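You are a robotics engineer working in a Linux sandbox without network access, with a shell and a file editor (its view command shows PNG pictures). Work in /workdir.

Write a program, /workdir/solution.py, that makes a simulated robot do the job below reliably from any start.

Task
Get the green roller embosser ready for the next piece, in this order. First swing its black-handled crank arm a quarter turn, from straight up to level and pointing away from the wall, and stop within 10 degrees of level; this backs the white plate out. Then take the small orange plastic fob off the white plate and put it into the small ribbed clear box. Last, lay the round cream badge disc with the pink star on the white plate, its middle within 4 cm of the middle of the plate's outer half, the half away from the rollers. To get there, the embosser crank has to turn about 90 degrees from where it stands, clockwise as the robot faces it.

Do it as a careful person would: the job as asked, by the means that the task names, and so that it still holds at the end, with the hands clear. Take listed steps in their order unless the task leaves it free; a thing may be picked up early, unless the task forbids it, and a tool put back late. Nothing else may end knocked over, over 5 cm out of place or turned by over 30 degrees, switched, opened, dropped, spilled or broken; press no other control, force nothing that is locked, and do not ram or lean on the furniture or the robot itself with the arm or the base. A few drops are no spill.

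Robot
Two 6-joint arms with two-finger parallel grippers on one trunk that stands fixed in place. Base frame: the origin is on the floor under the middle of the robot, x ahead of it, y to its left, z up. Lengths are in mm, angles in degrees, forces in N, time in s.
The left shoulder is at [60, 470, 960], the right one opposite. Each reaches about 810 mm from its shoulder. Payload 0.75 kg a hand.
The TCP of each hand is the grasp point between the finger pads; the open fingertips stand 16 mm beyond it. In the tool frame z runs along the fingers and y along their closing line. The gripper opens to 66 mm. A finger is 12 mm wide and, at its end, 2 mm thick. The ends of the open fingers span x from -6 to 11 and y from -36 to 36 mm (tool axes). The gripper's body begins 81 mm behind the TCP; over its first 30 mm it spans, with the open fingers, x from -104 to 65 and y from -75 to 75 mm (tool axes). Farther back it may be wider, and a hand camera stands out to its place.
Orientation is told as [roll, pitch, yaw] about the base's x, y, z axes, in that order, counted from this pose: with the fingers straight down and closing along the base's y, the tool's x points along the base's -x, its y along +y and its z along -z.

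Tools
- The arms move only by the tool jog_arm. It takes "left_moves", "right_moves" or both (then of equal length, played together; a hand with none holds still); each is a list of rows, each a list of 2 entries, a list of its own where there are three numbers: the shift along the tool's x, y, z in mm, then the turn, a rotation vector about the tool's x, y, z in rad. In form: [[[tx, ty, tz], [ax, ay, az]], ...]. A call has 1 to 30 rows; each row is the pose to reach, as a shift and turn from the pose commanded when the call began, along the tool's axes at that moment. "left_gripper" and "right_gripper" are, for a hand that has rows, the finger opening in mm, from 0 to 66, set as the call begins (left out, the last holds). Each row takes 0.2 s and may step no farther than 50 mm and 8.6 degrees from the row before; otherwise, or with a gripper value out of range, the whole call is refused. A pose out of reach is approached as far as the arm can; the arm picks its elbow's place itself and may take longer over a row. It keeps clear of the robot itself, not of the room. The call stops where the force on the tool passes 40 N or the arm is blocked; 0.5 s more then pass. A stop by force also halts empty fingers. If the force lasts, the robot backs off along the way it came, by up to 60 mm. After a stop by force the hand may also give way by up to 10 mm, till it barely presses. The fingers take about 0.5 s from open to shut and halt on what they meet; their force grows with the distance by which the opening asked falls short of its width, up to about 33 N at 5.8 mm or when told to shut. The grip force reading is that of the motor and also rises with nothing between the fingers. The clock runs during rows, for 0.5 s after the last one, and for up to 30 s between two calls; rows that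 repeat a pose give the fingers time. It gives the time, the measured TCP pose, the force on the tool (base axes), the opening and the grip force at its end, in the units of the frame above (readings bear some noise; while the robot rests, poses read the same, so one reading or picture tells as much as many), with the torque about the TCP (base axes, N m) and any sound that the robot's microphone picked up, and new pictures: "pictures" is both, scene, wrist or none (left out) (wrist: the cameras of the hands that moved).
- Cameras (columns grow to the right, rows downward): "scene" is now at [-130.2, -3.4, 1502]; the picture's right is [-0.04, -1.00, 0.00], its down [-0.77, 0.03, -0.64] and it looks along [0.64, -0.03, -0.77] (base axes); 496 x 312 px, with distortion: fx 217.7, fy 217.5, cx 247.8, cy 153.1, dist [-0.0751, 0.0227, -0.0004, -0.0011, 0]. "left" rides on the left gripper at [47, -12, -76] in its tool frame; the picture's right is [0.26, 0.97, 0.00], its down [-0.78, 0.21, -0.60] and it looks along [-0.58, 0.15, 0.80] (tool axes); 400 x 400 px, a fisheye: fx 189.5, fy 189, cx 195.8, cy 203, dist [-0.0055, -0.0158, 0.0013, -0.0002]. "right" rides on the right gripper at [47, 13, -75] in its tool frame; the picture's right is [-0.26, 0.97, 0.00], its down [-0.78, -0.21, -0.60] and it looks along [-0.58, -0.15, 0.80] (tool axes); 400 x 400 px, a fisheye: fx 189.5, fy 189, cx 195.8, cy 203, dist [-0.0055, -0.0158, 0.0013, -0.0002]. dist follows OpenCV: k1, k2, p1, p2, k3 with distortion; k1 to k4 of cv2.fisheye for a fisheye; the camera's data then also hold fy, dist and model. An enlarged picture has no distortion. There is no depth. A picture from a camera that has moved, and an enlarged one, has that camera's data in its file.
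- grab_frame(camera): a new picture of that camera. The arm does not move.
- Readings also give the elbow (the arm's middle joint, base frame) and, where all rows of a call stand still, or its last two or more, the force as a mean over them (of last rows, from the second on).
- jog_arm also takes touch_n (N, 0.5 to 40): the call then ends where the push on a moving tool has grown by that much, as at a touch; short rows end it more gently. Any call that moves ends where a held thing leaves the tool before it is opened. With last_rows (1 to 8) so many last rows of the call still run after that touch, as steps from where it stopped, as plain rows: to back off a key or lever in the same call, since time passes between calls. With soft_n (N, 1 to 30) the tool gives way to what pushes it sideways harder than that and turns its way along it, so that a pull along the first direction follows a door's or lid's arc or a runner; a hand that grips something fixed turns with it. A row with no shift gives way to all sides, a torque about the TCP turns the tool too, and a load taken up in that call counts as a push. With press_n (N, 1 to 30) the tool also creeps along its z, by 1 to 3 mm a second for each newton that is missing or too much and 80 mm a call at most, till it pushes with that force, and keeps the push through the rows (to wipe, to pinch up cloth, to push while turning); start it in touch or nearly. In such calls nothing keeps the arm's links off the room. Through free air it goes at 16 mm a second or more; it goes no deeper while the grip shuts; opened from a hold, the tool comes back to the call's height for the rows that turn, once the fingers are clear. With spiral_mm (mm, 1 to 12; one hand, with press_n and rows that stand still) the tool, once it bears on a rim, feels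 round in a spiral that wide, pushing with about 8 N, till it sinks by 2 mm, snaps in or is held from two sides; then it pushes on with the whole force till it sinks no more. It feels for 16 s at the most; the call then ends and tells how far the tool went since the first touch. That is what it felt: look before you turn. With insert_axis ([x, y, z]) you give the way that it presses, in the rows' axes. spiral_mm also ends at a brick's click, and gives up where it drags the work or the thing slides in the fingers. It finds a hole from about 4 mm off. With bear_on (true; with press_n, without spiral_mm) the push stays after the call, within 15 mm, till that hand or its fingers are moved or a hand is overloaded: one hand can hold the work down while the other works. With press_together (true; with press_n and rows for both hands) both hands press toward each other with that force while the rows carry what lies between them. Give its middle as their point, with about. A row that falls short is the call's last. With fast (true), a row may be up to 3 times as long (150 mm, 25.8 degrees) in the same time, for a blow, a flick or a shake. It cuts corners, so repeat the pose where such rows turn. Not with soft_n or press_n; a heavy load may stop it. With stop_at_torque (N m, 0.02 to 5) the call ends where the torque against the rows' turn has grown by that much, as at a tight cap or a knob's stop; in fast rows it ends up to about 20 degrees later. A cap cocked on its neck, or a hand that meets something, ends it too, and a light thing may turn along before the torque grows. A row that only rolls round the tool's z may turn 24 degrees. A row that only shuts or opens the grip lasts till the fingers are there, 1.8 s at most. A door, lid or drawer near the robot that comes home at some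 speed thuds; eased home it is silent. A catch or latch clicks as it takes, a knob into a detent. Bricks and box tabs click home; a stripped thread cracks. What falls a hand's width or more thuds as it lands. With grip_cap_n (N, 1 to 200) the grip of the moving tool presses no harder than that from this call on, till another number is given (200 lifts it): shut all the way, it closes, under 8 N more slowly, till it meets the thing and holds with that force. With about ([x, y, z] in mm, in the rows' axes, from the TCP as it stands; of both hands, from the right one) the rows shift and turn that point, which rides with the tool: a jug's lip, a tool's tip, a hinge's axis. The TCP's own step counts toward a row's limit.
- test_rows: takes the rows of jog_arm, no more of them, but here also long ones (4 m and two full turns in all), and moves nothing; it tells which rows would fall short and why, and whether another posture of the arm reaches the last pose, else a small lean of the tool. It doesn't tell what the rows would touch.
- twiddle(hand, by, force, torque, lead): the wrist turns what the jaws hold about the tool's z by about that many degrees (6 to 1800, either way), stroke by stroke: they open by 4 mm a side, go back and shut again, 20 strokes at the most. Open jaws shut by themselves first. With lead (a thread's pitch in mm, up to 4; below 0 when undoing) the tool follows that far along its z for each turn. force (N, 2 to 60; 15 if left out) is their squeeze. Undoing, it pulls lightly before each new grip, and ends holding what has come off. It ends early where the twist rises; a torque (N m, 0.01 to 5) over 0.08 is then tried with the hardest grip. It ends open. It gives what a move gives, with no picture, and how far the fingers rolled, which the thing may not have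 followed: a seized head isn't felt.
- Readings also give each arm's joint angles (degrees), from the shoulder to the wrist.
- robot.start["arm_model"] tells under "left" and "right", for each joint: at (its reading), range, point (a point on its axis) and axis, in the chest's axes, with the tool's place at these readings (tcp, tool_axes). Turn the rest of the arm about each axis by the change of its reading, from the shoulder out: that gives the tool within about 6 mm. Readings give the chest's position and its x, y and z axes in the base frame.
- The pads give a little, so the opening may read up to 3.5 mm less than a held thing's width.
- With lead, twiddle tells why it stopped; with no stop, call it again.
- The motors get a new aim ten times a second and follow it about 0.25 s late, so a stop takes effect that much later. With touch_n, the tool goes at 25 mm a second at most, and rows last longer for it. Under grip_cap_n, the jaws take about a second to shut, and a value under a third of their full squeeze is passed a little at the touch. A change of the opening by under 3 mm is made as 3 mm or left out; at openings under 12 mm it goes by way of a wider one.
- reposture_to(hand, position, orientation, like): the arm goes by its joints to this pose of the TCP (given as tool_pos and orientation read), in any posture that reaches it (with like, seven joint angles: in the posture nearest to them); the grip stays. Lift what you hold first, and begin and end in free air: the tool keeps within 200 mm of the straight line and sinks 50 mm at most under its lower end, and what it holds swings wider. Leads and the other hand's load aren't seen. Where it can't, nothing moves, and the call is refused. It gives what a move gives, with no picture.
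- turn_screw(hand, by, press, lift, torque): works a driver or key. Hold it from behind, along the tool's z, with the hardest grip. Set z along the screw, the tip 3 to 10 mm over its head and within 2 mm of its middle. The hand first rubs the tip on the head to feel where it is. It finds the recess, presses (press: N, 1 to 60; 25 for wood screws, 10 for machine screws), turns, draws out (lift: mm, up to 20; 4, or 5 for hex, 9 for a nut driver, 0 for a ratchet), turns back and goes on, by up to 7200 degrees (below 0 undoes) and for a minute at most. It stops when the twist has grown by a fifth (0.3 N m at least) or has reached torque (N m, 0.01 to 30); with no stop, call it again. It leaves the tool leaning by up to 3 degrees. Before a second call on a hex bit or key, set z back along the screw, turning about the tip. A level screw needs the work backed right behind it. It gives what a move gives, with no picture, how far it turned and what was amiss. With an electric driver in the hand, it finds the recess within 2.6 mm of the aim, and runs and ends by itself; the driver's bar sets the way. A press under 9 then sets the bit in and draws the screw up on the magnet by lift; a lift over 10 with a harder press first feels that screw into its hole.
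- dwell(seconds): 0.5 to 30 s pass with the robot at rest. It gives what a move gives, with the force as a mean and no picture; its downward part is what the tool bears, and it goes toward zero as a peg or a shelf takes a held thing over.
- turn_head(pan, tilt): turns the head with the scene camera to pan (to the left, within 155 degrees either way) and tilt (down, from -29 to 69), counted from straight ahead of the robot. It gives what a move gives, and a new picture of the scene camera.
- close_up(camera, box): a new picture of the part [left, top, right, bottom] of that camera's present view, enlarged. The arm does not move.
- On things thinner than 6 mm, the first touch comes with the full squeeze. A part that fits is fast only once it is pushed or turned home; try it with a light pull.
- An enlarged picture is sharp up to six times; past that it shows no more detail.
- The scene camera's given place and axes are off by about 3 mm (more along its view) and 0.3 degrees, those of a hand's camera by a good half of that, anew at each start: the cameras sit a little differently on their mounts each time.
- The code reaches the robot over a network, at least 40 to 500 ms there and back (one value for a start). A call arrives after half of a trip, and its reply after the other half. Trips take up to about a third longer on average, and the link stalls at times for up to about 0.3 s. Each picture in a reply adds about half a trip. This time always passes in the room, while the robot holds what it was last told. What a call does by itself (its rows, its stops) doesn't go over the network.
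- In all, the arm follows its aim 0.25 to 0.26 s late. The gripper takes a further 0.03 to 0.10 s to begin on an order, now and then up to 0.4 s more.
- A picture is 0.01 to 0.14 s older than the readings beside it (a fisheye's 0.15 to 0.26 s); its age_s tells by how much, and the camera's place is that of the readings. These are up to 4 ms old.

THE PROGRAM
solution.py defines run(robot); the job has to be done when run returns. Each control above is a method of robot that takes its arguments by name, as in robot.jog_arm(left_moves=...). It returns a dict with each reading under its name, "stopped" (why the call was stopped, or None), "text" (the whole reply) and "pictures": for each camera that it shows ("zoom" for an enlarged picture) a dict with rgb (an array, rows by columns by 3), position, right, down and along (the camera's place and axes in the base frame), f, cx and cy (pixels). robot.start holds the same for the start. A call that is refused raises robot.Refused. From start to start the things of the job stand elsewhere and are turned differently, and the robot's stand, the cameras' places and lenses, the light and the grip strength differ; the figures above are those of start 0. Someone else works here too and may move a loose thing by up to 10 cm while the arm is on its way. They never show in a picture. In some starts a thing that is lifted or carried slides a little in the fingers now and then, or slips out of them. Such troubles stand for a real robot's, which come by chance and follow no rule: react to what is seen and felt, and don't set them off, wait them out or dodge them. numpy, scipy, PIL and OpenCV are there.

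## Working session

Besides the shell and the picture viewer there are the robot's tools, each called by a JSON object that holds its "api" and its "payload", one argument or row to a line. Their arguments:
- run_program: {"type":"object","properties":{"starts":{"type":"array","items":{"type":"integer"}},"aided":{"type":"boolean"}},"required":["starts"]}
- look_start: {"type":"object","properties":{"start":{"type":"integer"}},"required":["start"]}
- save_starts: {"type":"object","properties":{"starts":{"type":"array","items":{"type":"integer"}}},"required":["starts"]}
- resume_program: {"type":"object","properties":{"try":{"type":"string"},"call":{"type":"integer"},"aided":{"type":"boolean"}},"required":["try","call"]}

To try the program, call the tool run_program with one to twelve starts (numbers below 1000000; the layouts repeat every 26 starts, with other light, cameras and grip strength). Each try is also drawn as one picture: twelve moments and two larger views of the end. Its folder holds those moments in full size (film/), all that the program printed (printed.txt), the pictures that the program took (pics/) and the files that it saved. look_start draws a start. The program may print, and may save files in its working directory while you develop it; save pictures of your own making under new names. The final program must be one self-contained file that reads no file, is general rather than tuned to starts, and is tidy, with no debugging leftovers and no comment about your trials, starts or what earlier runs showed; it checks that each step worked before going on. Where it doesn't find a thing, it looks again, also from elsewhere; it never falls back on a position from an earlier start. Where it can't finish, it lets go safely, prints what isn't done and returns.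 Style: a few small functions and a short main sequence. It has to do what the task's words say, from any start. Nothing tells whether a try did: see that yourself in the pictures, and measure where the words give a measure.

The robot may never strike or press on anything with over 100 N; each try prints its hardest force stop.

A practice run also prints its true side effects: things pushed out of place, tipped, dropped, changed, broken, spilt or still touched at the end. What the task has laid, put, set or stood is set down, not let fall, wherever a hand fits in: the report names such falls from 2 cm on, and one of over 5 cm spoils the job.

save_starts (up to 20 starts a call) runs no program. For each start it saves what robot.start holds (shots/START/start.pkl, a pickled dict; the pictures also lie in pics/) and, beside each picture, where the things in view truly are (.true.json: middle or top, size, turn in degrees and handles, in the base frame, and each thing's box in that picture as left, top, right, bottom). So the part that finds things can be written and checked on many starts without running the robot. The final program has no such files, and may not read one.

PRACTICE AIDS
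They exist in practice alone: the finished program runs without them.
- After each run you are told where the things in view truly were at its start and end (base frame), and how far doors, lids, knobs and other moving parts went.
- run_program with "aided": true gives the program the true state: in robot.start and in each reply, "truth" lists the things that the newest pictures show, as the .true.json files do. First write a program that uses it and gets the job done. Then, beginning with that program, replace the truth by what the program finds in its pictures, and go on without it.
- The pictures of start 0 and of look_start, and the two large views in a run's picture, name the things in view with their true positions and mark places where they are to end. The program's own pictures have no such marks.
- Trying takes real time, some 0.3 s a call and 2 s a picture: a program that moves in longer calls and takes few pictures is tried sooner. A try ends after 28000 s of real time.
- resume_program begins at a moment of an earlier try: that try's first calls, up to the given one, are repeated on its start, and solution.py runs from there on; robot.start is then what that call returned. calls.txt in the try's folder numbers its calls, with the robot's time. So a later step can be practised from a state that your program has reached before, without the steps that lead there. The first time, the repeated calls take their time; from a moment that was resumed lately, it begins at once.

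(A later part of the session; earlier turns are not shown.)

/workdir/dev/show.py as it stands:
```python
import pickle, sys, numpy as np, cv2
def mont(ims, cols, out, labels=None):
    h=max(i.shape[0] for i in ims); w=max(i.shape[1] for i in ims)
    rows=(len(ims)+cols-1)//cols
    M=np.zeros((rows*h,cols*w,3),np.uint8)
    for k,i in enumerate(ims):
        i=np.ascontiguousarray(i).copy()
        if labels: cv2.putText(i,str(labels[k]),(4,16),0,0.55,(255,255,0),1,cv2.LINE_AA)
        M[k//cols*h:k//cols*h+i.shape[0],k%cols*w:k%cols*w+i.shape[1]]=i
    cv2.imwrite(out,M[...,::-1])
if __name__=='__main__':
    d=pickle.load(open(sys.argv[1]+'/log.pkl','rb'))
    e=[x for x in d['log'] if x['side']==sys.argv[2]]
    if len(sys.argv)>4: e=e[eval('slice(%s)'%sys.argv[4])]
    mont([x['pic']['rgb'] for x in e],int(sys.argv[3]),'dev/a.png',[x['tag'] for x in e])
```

View /workdir/dev/b.png

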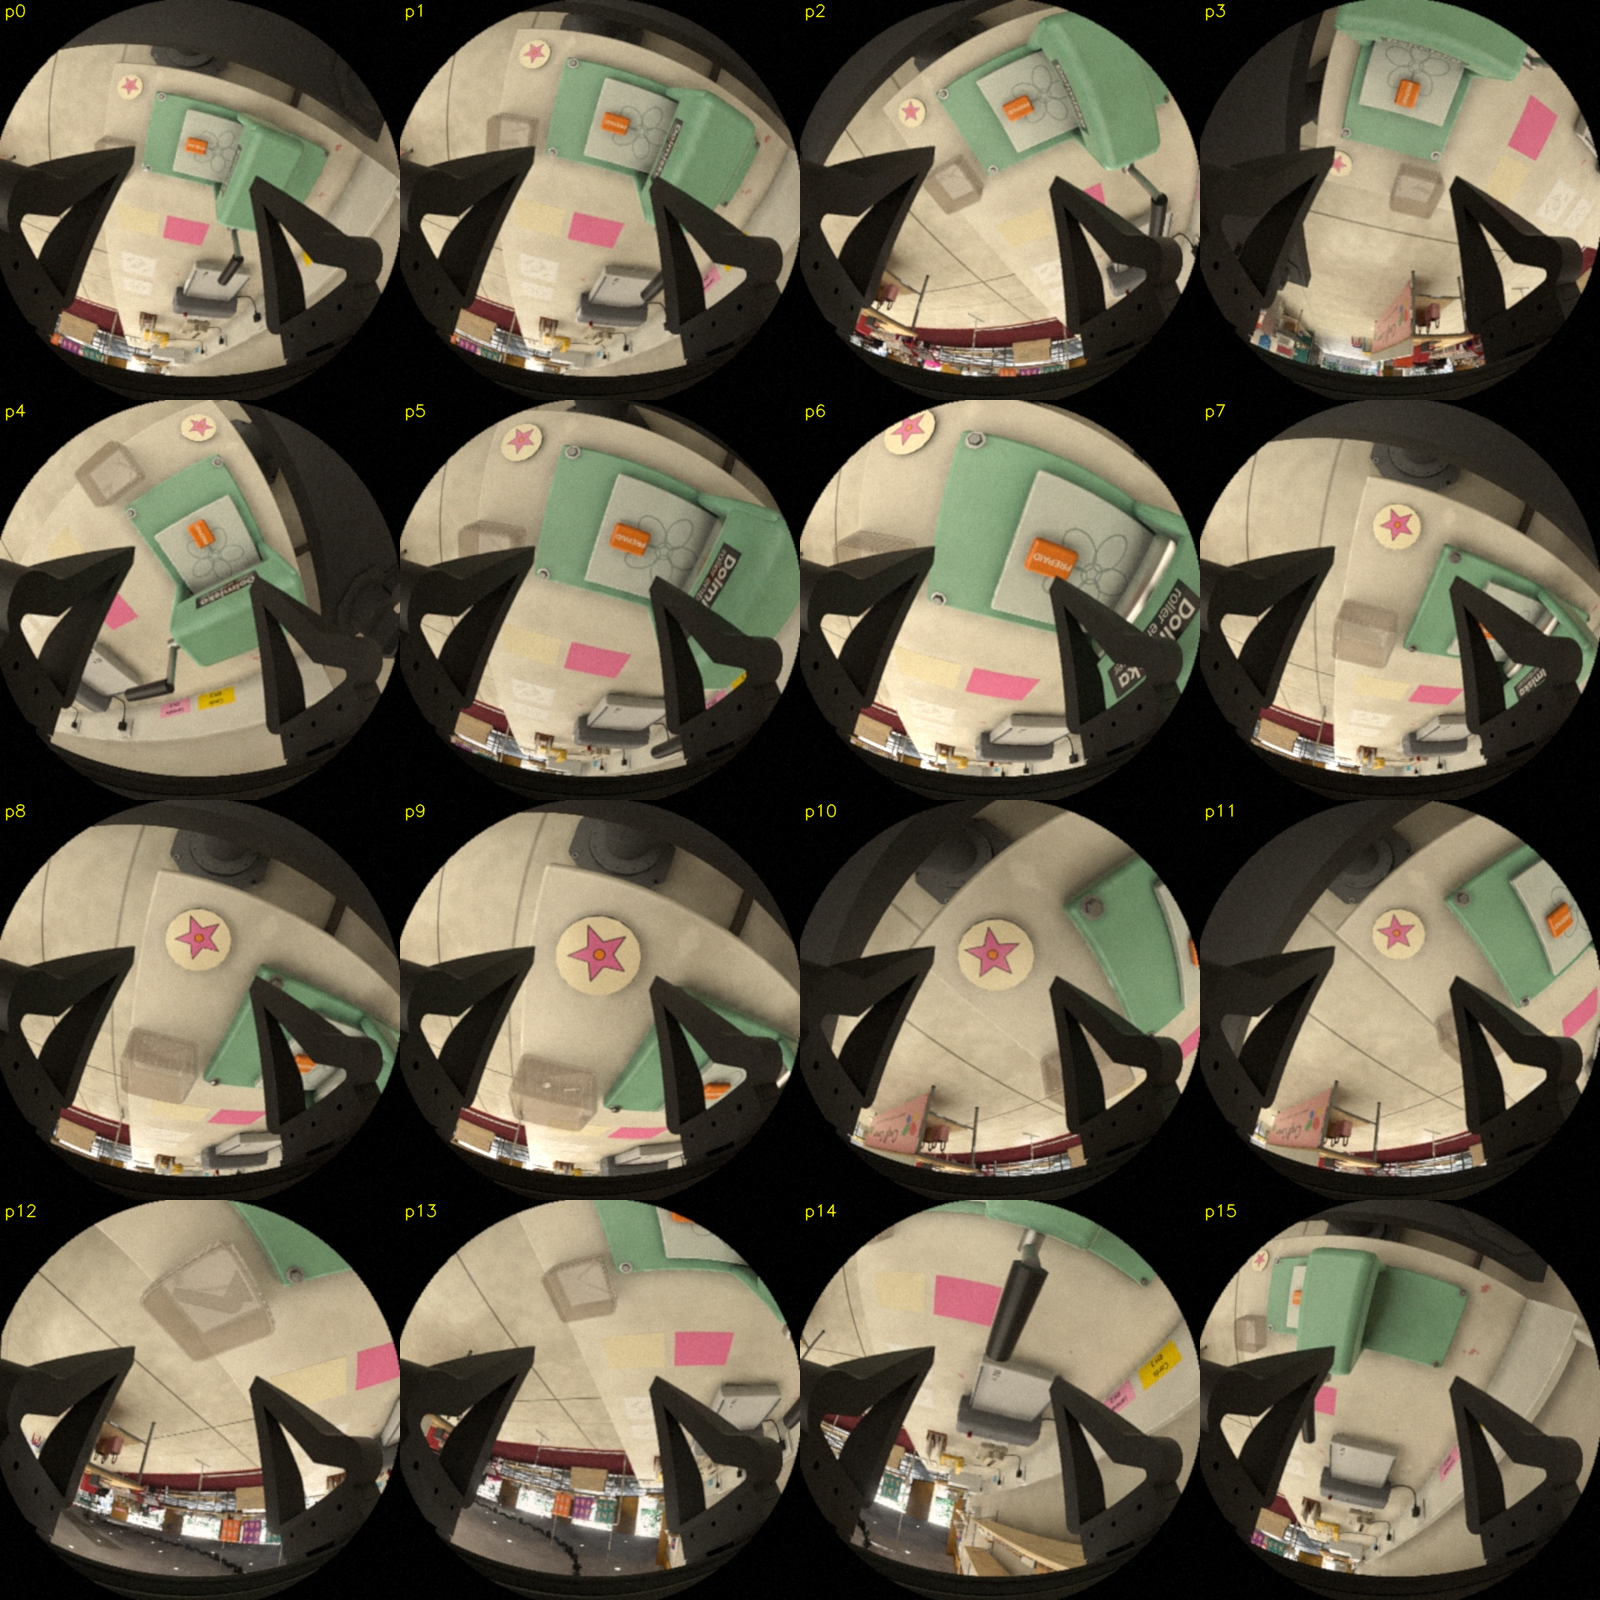

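View /workdir/dev/a.png

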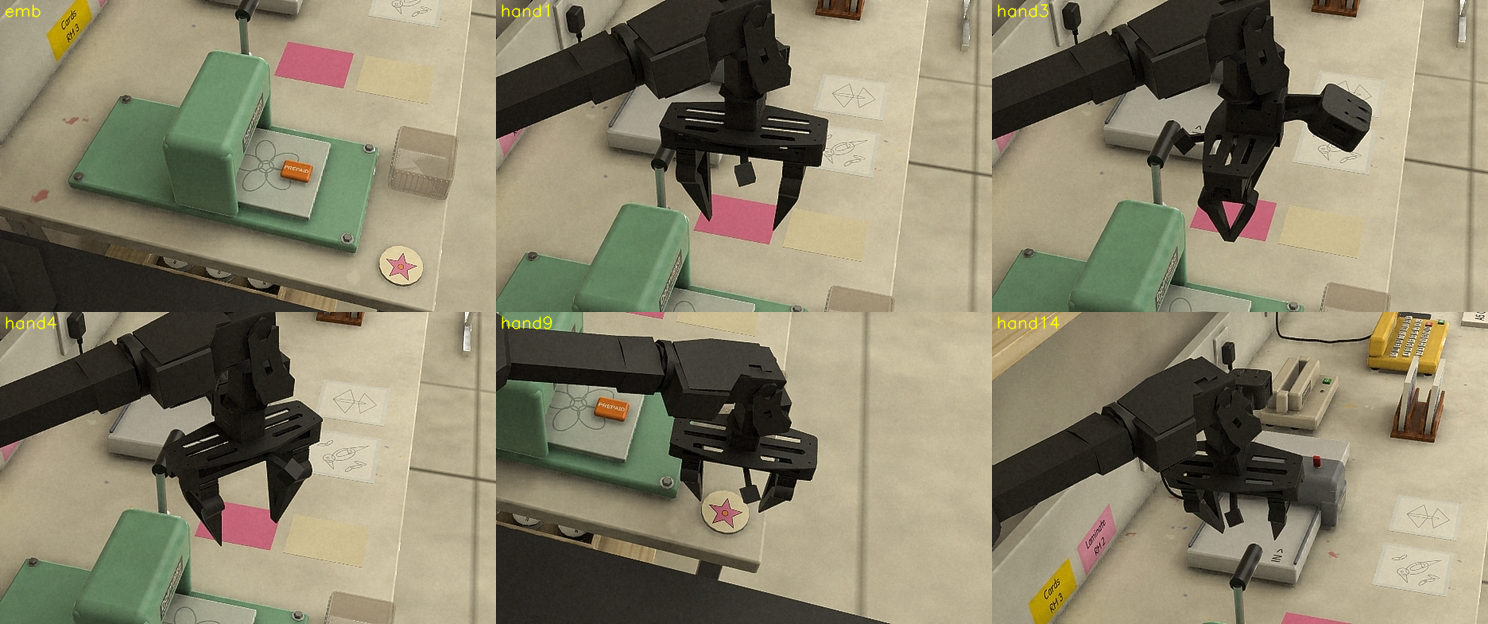

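```bash
cd /workdir; cat > dev/geo.py <<'E'
import numpy as np, cv2
from scipy.spatial.transform import Rotation as Rot
def axes(pic): return np.array([pic["right"], pic["down"], pic["along"]], float)
def proj_cam(pic, v):
    v=np.atleast_2d(v)
    m=pic.get("model")
    if m=="fisheye":
        r=np.hypot(v[:,0],v[:,1])+1e-9; th=np.arctan2(r,v[:,2]); k=pic["dist"]
        s=th*(1+k[0]*th**2+k[1]*th**4+k[2]*th**6+k[3]*th**8)/r
        xy=v[:,:2]*s[:,None]
    else:
        xy=v[:,:2]/v[:,2:]
        if m=="radial":
            k1,k2,p1,p2,k3=pic["dist"]; x,y=xy.T; r2=x*x+y*y; g=1+k1*r2+k2*r2**2+k3*r2**3
            xy=np.c_[x*g+2*p1*x*y+p2*(r2+2*x*x), y*g+p1*(r2+2*y*y)+2*p2*x*y]
    return xy*[pic["f"],pic.get("fy",pic["f"])]+[pic["cx"],pic["cy"]]
def proj(pic,P): return proj_cam(pic,(np.atleast_2d(P)-pic["position"])@axes(pic).T)
def ray(pic,uv):
    uv=np.atleast_2d(uv).astype(float).reshape(-1,1,2)
    K=np.array([[pic["f"],0,pic["cx"]],[0,pic.get("fy",pic["f"]),pic["cy"]],[0,0,1]])
    m=pic.get("model")
    if m=="fisheye": xy=cv2.fisheye.undistortPoints(uv,K,np.array(pic["dist"],float))
    else: xy=cv2.undistortPoints(uv,K,np.array(pic["dist"],float) if m else None)
    return np.c_[xy.reshape(-1,2),np.ones(len(uv))]@axes(pic)
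def back(pic,uv,z):
    d=ray(pic,uv); return pic["position"]+d*((z-pic["position"][2])/d[:,2])[:,None]
def box_edges(lo,hi):
    c=np.array([[x,y,z] for x in (lo[0],hi[0]) for y in (lo[1],hi[1]) for z in (lo[2],hi[2])],float)
    return [(c[i],c[j]) for i in range(8) for j in range(i) if bin(i^j).count('1')==1]
def draw(im,pic,edges,S,col=(255,0,0)):
    for a,b in edges:
        u=(proj(pic,np.linspace(a,b,20))+.5)*S-.5
        cv2.polylines(im,[np.round(u*16).astype(np.int32)],False,col,1,cv2.LINE_AA,4)
def up(pic,S): return cv2.resize(pic["rgb"],None,fx=S,fy=S,interpolation=cv2.INTER_CUBIC)
E
cat > dev/t1.py <<'E'
import sys; sys.path.insert(0,'dev')
from geo import *; import pickle
d=pickle.load(open('runs/005_start0/log.pkl','rb'))
pic=[x for x in d['log'] if x['tag']=='emb'][0]['pic']
S=3; im=up(pic,S)
o=np.array([370,250,800])
draw(im,pic,box_edges(o+[-64,-135,21],o+[64,25,31]),S)
draw(im,pic,box_edges([355,124,831],[385,166,840]),S,(0,0,255))
draw(im,pic,box_edges([397.5,-67.5,800],[482.5,17.5,850]),S,(0,0,255))
draw(im,pic,box_edges([251,-49,800],[309,9,804]),S,(0,0,255))
draw(im,pic,box_edges(o+[-90,-210,0],o+[90,210,16]),S,(255,255,0))
draw(im,pic,box_edges(o+[-85,-45,16],o+[85,45,155]),S,(255,255,0))
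cv2.imwrite('dev/a.png',im[...,::-1])
E
python3 dev/t1.py
```

```text
(no output)
```

View /workdir/dev/a.png

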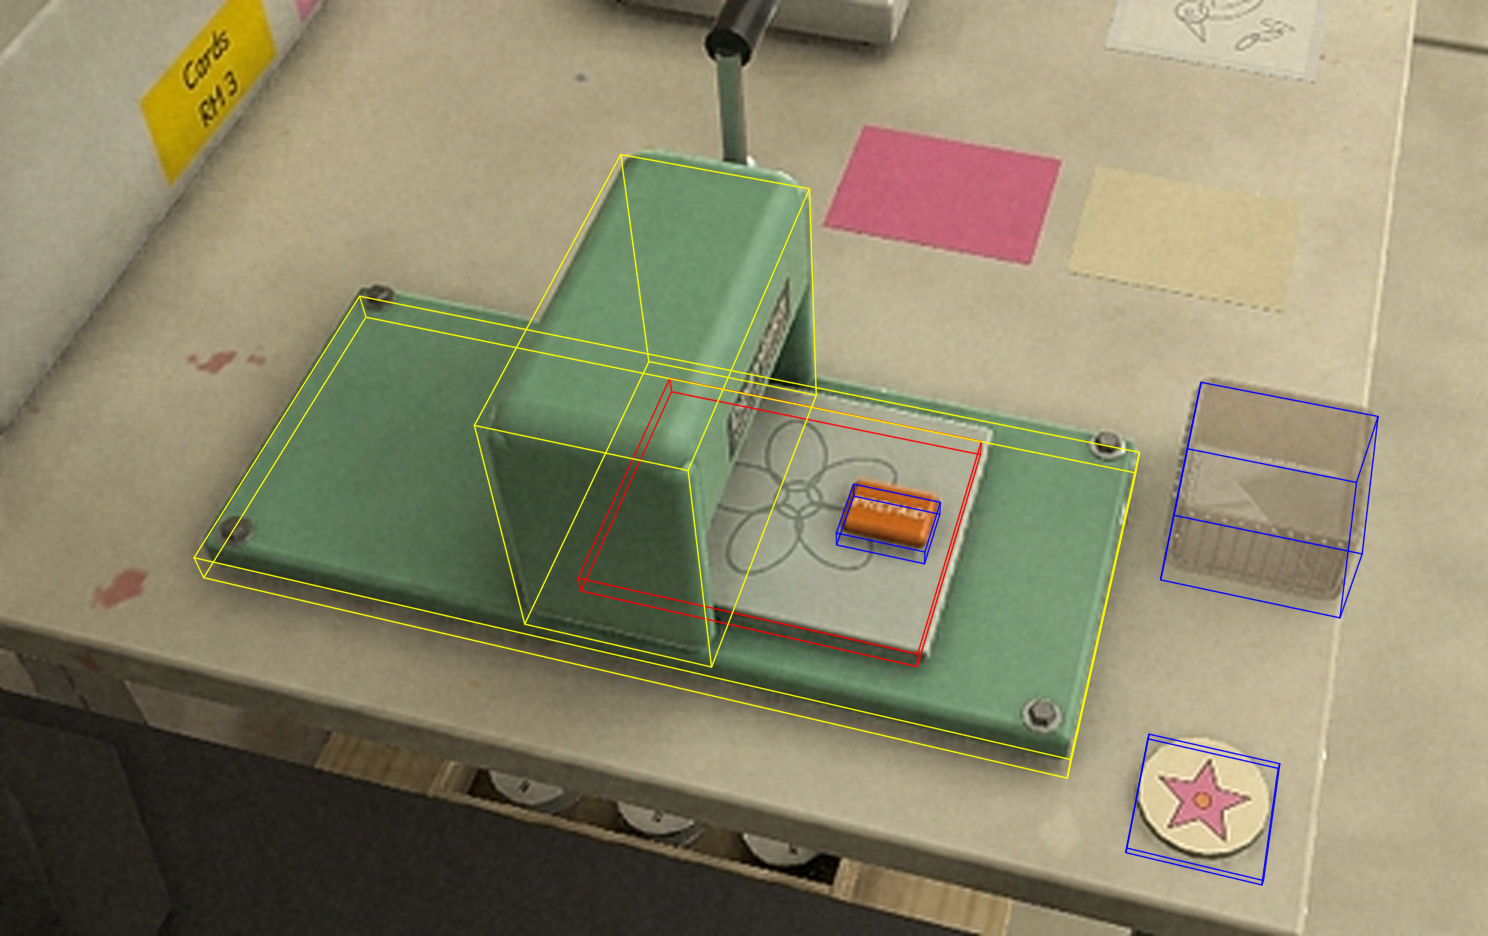

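```bash
cd /workdir; cat > dev/trk.py <<'E'
import sys; sys.path.insert(0,'dev')
from geo import *
from scipy.ndimage import map_coordinates, gaussian_filter
from scipy.optimize import least_squares
def box_outline(lo,hi,r,eye,step=6):
    """silhouette points, and outward normals, of a rounded box"""
    lo=np.array(lo,float)+r; hi=np.array(hi,float)-r; P=[];N=[]
    for k in range(3):
        i,j=(k+1)%3,(k+2)%3
        n=int((hi[k]-lo[k])/step)
        if n<1: continue
        for si in (-1,1):
            for sj in (-1,1):
                p=np.zeros((n,3)); p[:,k]=np.linspace(lo[k],hi[k],n+2)[1:-1]; p[:,i]=hi[i] if si>0 else lo[i]; p[:,j]=hi[j] if sj>0 else lo[j]
                m=np.cross(np.eye(3)[k],p[0]-eye); m/=np.linalg.norm(m)
                if m[i]*si<0: m=-m
                if m[j]*sj<0: continue
                P.append(p+r*m); N.append(np.tile(m,(n,1)))
    return np.vstack(P),np.vstack(N)
def hidden(P,eye,lo,hi):
    d=eye-P+1e-9; a=(np.array(lo)-P)/d; b=(np.array(hi)-P)/d
    return np.maximum(np.minimum(a,b).max(1),0)<np.minimum(np.maximum(a,b).min(1),1)
def circle(c,r,n=72):
    a=np.arange(n)*2*np.pi/n; N=np.c_[np.cos(a),np.sin(a),0*a]; return c+r*N,N
def moved(pic,x,about):
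    R=Rot.from_rotvec(np.radians(x[3:6])).as_matrix(); q=dict(pic)
    q['position']=about+R@(pic['position']-about)+x[:3]
    for k in ('right','down','along'): q[k]=R@pic[k]
    return q
def search(pic,score,ok,P,N,reach,minc):
    u=proj(pic,P); n=proj(pic,P+0.3*N)-u; n/=np.linalg.norm(n,axis=1)[:,None]
    s=np.arange(-reach-1.5,reach+1.51,0.5)
    xy=u[:,None]+n[:,None]*s[None,:,None]
    v=map_coordinates(score,[xy[...,1],xy[...,0]],order=1)
    g=v[:,:-4]-v[:,4:]; s=s[2:-2]
    good=map_coordinates(ok.astype(np.float32),[xy[...,1],xy[...,0]],order=1)>0.99
    g=g*(good[:,:-4]&good[:,4:])
    k=g[:,1:-1].argmax(1)+1; i=np.arange(len(P))
    a,b,c=g[i,k-1],g[i,k],g[i,k+1]
    t=s[k]+0.5*np.clip(0.5*(a-c)/np.minimum(a-2*b+c,-1e-6),-1,1)
    keep=(b>minc)&(a>0)&(c>0)&(b>=a)&(b>=c)
    return keep,u+n*t[:,None],n
E
cat > dev/t2.py <<'E'
import sys; sys.path.insert(0,'dev')
from trk import *; import pickle
from show import mont
from scipy import ndimage as ndi
# dims: base hx,hy,top,r ; housing hx,hy,top,r
D=np.array([85,205,20,4, 84,42,160,12.])
def parts(D,o,eye,badge):
    e=eye-o; H=([-D[4],-D[5],-50],[D[4],D[5],D[6]]); out=[]
    P,N=box_outline([-D[0],-D[1],0],[D[0],D[1],D[2]],D[3],e); out.append((P+o,N,'g',~hidden(P,e,np.array(H[0])-4,np.array(H[1])+4)))
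    P,N=box_outline(H[0],H[1],D[7],e); far=P+(P-e)*3
    out.append((P+o,N,'g',(P[:,2]>25)&~hidden(P,far,[-90,-210,-4],[90,210,32])))
    P,N=box_outline([-64,-135,21],[64,25,31],1,e); far=P+(P-e)*3
    out.append((P+o,-N,'g',(P[:,1]<-50)&~hidden(P,e,np.array(H[0])-4,np.array(H[1])+4)&hidden(P,far,[-80,-200,19],[80,200,20])))
    P,N=circle(badge,29); out.append((P,N,'y',np.ones(len(P),bool)))
    return out
def scores(pic):
    a=cv2.GaussianBlur(pic['rgb'].astype(np.float32),(0,0),0.7); R,G,B=a.transpose(2,0,1)
    dark=(a.max(2)<55)
    ok=~ndi.binary_dilation(dark,iterations=2)
    return dict(g=G-R,y=(R+G)/2-0.6*B,o=R-G,ok=ok)
def track(pic,about,o,badge,x,D,reaches):
    S=scores(pic)
    for reach in reaches:
        q=moved(pic,x,about); obs=[]
        for j,(P,N,c,vis) in enumerate(parts(D,o,q['position'],badge)):
            vis=vis&((P-q['position'])@q['along']>0.45*np.linalg.norm(P-q['position'],axis=1))
            keep,u,n=search(q,S[c],S['ok'],P,N,reach,6); keep&=vis
            obs.append((P[keep],u[keep],n[keep],j,N[keep]))
        P,u,n=[np.vstack([t[k] for t in obs]) for k in range(3)]
        f=lambda x: np.r_[((proj(moved(pic,x,about),P)-u)*n).sum(1), x[:3]/(2*reach) , x[3:]/20]
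        r=least_squares(f,x,loss='cauchy',f_scale=max(0.4,reach/5)); x=r.x
    return x,obs,r.fun[:-6]
if __name__=='__main__':
  ALL=[]
  for run in sys.argv[1:]:
    d=pickle.load(open(run+'/log.pkl','rb')); T={t['name']:t for t in d['truth']}
    o=np.array(T['embosser crank']['pivot'])-[90,0,125]; badge=np.array(T['printed badge front']['centre'])+[0,0,2]
    ims=[];lab=[]
    for e in d['log']:
        if e['side']!='left': continue
        pic=e['pic']
        x,obs,res=track(pic,e['p'],o,badge,np.zeros(6),D,[25,20,15,10,6,4,3,2])
        print(e['tag'],np.round(x,1),'tool',np.round(e['R'].T@x[3:],1),len(res),np.round(np.median(abs(res)),2),e['q'])
        q=moved(pic,x,e['p']); im=pic['rgb'].copy()
        for P,u,n,j,N in obs:
            for w in proj(q,P): cv2.circle(im,tuple(np.round(w*16).astype(int)),12,(255,0,0),-1,cv2.LINE_AA,4)
        ims.append(im); lab.append(e['tag']); ALL.append((pic,e['p'],o,badge,x,obs,res,e))
  mont(ims[1:17],4,'dev/a.png',lab[1:17])
  pickle.dump(ALL,open('dev/all.pkl','wb'))
E
python3 dev/t2.py runs/005_start9 runs/005_start2 runs/005_start0
```

```text
start [36.6  7.1  2.4  1.7  2.9 -4.2] tool [-1.7  2.9  4.2] 241 0.29 [35.9, -6.2, 0.0, 63.4, 0.0, 123.3, 35.8]
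p0 [27.2 24.   6.9 -0.6  2.2 -5.1] tool [0.6 2.2 5.1] 248 0.38 [44.0, 13.9, 0.0, 58.9, -0.1, 107.3, 43.9]
p1 [16.3 15.8  2.5  0.6  1.8 -3.8] tool [-0.6  1.8  3.8] 223 0.36 [40.0, 22.1, 0.0, 60.3, -0.1, 97.0, 40.1]
p2 [19.7 19.2 -8.4 -1.7  1.5 -5.3] tool [ 2.3 -0.1  5.3] 222 0.38 [39.9, 22.6, 0.0, 60.3, 0.0, 97.1, -5.1]
p3 [ 14.   14.9 -10.6  -1.7   0.9  -4.6] tool [ 0.9 -1.7  4.6] 197 0.37 [39.9, 22.8, 0.0, 60.1, 0.1, 97.3, -50.1]
p4 [ 0.9 28.2  2.3 -2.2 -2.3 -5.2] tool [ 3.1 -0.2  5.2] 198 0.44 [39.7, 22.9, 0.0, 60.2, 0.2, 97.4, 84.6]
p5 [25.1 12.5 -3.   0.3  5.2 -5.9] tool [-0.3  5.2  5.8] 182 0.39 [40.6, 24.6, 0.0, 73.7, 0.0, 81.3, 41.3]
p6 [ 9.3 14.4 -1.6 -2.3  0.4 -6.1] tool [2.3 0.4 6.1] 140 0.36 [41.4, 28.7, 0.0, 79.0, 0.0, 71.9, 41.6]
p7 [14.7  4.4 12.4  1.   2.4 -6. ] tool [-1.   2.4  6. ] 171 0.28 [58.2, 34.8, 0.0, 59.9, -0.2, 85.4, 58.5]
p8 [10.3 -6.2  7.2  7.4  3.3 -4. ] tool [-7.4  3.3  4.1] 145 0.32 [58.3, 37.2, 0.0, 68.4, -0.2, 74.1, 58.6]
p9 [ 4.1  1.2  6.9  3.2  0.  -4.4] tool [-3.1  0.   4.4] 119 0.23 [58.4, 39.7, 0.0, 71.8, -0.2, 68.1, 58.5]
p10 [ 5.2  1.3  7.5  2.1  0.4 -4.7] tool [-0.9  2.   4.6] 136 0.23 [58.4, 39.5, 0.0, 69.3, -0.3, 74.0, -1.1]
p11 [17.7  2.6 13.9  1.6  3.9 -5.2] tool [2.3 3.3 5.3] 190 0.35 [58.4, 36.4, 0.0, 60.5, -0.3, 85.8, -1.1]
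p12 [  0.    0.   -0.1   2.2 -16.5 -54.6] tool [ 4.9 -9.  56.1] 4 0.87 [45.6, 45.1, 0.0, 47.3, 1.5, 68.2, -4.9]
p13 [-4.8  1.9  5.5  4.7 -2.9 -4.4] tool [-3.4 -0.1  6.2] 84 0.09 [42.7, 28.4, 0.0, 58.3, -5.6, 71.1, 12.9]
p14 [-0.   0.  -0.   7.3  0.2 -4.4] tool [-5.   0.3  6.9] 23 0.11 [21.7, 21.6, 0.0, 62.9, -8.9, 74.1, 22.0]
p15 [11.7 -7.7  1.3  3.8  1.9 -4.3] tool [-3.9  1.9  4.2] 184 0.3 [11.5, 2.7, 0.0, 76.2, 0.3, 102.0, 11.3]
start [38.2  3.2  0.6 -1.   6.5 -4.5] tool [1.  6.5 4.5] 231 0.29 [23.5, -17.3, 0.0, 74.3, 0.0, 123.3, 23.3]
p0 [ 8.9 14.7  3.5 -1.8  3.9 -3.5] tool [1.7 3.9 3.6] 215 0.36 [43.5, -1.7, 0.0, 80.6, 0.0, 101.8, 43.3]
p1 [11.1 14.3  2.4 -2.   4.9 -2.6] tool [2.  4.9 2.6] 219 0.35 [39.2, 7.5, 0.0, 82.0, 0.0, 90.3, 39.1]
p2 [12.1 19.9 -8.2 -4.   4.4 -4.2] tool [5.9 0.3 4.1] 223 0.33 [39.0, 7.7, 0.0, 82.1, -0.1, 90.2, -5.7]
p3 [10.7 16.9 -9.6 -3.5  4.1 -3.4] tool [ 4.1 -3.5  3.4] 197 0.31 [39.0, 7.7, 0.0, 82.4, -0.2, 90.1, -50.6]
p4 [ 2.7 32.2 -9.6 -7.1  2.1 -3.7] tool [3.6 6.5 3.7] 219 0.26 [39.0, 7.7, 0.0, 82.4, -0.3, 90.0, 83.8]
p5 [17.   9.2 -1.  -1.4  7.7 -3.1] tool [1.3 7.7 3.2] 203 0.38 [39.9, 11.1, 0.0, 94.5, -0.2, 74.4, 40.4]
p6 [ 4.4 11.3 -1.4 -3.9  3.6 -3.6] tool [3.9 3.6 3.5] 158 0.41 [41.1, 16.1, 0.0, 99.4, -0.2, 64.3, 41.2]
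p7 [ 9.5  5.2 13.9 -0.9  5.9 -4.1] tool [0.9 5.9 4.1] 174 0.28 [60.4, 19.9, 0.0, 84.5, -0.4, 76.0, 60.5]
p8 [-0.7 -3.7  8.3  3.8  2.2 -2.5] tool [-3.8  2.2  2.5] 166 0.29 [60.5, 24.2, 0.0, 90.9, -0.5, 64.8, 60.7]
p9 [ 1.1 -1.7  7.8  3.7  4.9 -1.2] tool [-3.7  4.9  1.2] 128 0.28 [60.5, 27.7, 0.0, 93.1, -0.5, 59.2, 60.8]
p10 [ 0.8  5.   8.6  0.3  3.6 -2.1] tool [2.9 2.1 2.2] 139 0.25 [60.5, 26.3, 0.0, 91.4, -0.4, 64.7, 0.7]
p11 [12.8  5.5 15.3  0.5  7.5 -3. ] tool [6.1 4.1 3.3] 193 0.3 [60.6, 21.8, 0.0, 85.0, -0.4, 75.7, 0.7]
p12 [-0.1  5.5 -0.1  1.8  3.  -3.1] tool [2.1 3.2 2.6] 28 0.12 [45.7, 27.4, 0.0, 78.9, 1.5, 54.5, -5.3]
p13 [-8.6  4.7  1.5  2.1  0.2 -2.9] tool [-0.4  1.2  3.4] 89 0.1 [42.3, 12.9, 0.0, 81.6, -5.8, 63.5, 13.3]
p14 [-6.2 -0.2 -1.1  0.3  1.7 -3.4] tool [1.1 1.7 3.2] 50 0.09 [17.9, 7.4, 0.0, 82.2, -7.6, 67.8, 18.8]
p15 [  3.8  14.1 -14.   -3.7   1.7  -4.2] tool [3.7 1.7 4.2] 204 0.22 [3.5, -9.2, 0.0, 89.6, 0.2, 100.1, 3.4]
start [53.1  2.  -6.5 -2.4  8.  -0.7] tool [2.4 8.  0.8] 249 0.37 [36.7, -1.0, 0.0, 57.4, 0.0, 124.1, 36.6]
p0 [40.2 18.4  0.6 -4.1  9.  -0.4] tool [4.1 9.  0.4] 239 0.32 [53.8, 13.9, 0.0, 59.9, -0.1, 106.5, 53.5]
p1 [11.3 15.3  0.1 -4.   4.9  1.5] tool [ 4.   4.9 -1.6] 220 0.33 [48.6, 21.8, 0.0, 60.6, -0.1, 97.2, 48.5]
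p2 [ 14.7  18.3 -10.   -5.9   4.9   0.1] tool [ 7.6 -0.7 -0.1] 224 0.38 [48.5, 22.4, 0.0, 60.6, -0.1, 97.1, 3.7]
p3 [  4.1  15.8 -13.2  -6.4   2.9   0.6] tool [ 2.9 -6.4 -0.6] 192 0.27 [48.5, 22.4, 0.0, 60.6, -0.2, 96.9, -41.4]
p4 [  1.5  34.6 -12.8  -9.1   2.4   0.3] tool [ 4.7  8.1 -0.3] 218 0.32 [48.6, 22.5, 0.0, 60.7, -0.1, 96.9, 93.3]
p5 [20.2 11.3 -6.2 -3.8  8.3  1.2] tool [ 3.8  8.4 -1.3] 199 0.45 [49.1, 24.2, 0.0, 74.3, 0.0, 81.1, 49.4]
p6 [ 3.7 13.5 -3.4 -6.8  3.1  1.3] tool [ 6.8  3.1 -1.4] 161 0.37 [49.8, 28.9, 0.0, 78.2, 0.0, 72.4, 49.7]
p7 [ 9.5  5.4 11.7 -2.9  6.7  0.3] tool [ 2.9  6.7 -0.3] 163 0.22 [65.5, 39.6, 0.0, 51.1, 0.0, 89.4, 65.5]
p8 [  8.  -10.7   6.7   5.9   8.5   2.9] tool [-5.9  8.5 -2.9] 150 0.57 [65.7, 41.2, 0.0, 60.5, -0.3, 77.9, 65.7]
p9 [ 0.4 -1.   6.2  1.   5.   3.5] tool [-1.   5.  -3.5] 127 0.34 [65.8, 44.0, 0.0, 63.6, -0.3, 72.1, 65.8]
p10 [ 0.2  1.3  5.8 -1.7  3.9  2.7] tool [ 4.4  0.5 -2.6] 124 0.21 [65.9, 44.0, 0.0, 60.7, -0.5, 77.8, 6.3]
p11 [ 6.6  1.1  9.5 -1.5  5.9  2. ] tool [ 5.9  1.7 -1.8] 172 0.21 [65.9, 41.7, 0.0, 51.8, -0.5, 89.2, 6.2]
p12 [ 0.1  4.3 -0.1 -1.5  3.1  0.8] tool [ 2.9  0.9 -1.8] 26 0.17 [53.0, 45.6, 0.0, 46.3, -1.4, 68.9, 3.3]
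p13 [-5.3  4.4  2.6 -1.4  1.4  0.7] tool [ 1.5  0.5 -1.4] 87 0.14 [51.1, 28.9, 0.0, 57.0, -9.2, 72.4, 21.9]
p14 [-0.2  0.1  0.  -3.   2.1  0.4] tool [ 2.7  2.1 -1.6] 38 0.14 [30.4, 17.4, 0.0, 69.1, -12.4, 74.1, 31.4]
p15 [ 9.1 -9.1 -3.1 -1.7  2.8  0.7] tool [ 1.7  2.8 -0.7] 212 0.37 [21.7, -4.4, 0.0, 85.0, 0.1, 100.2, 21.5]
```

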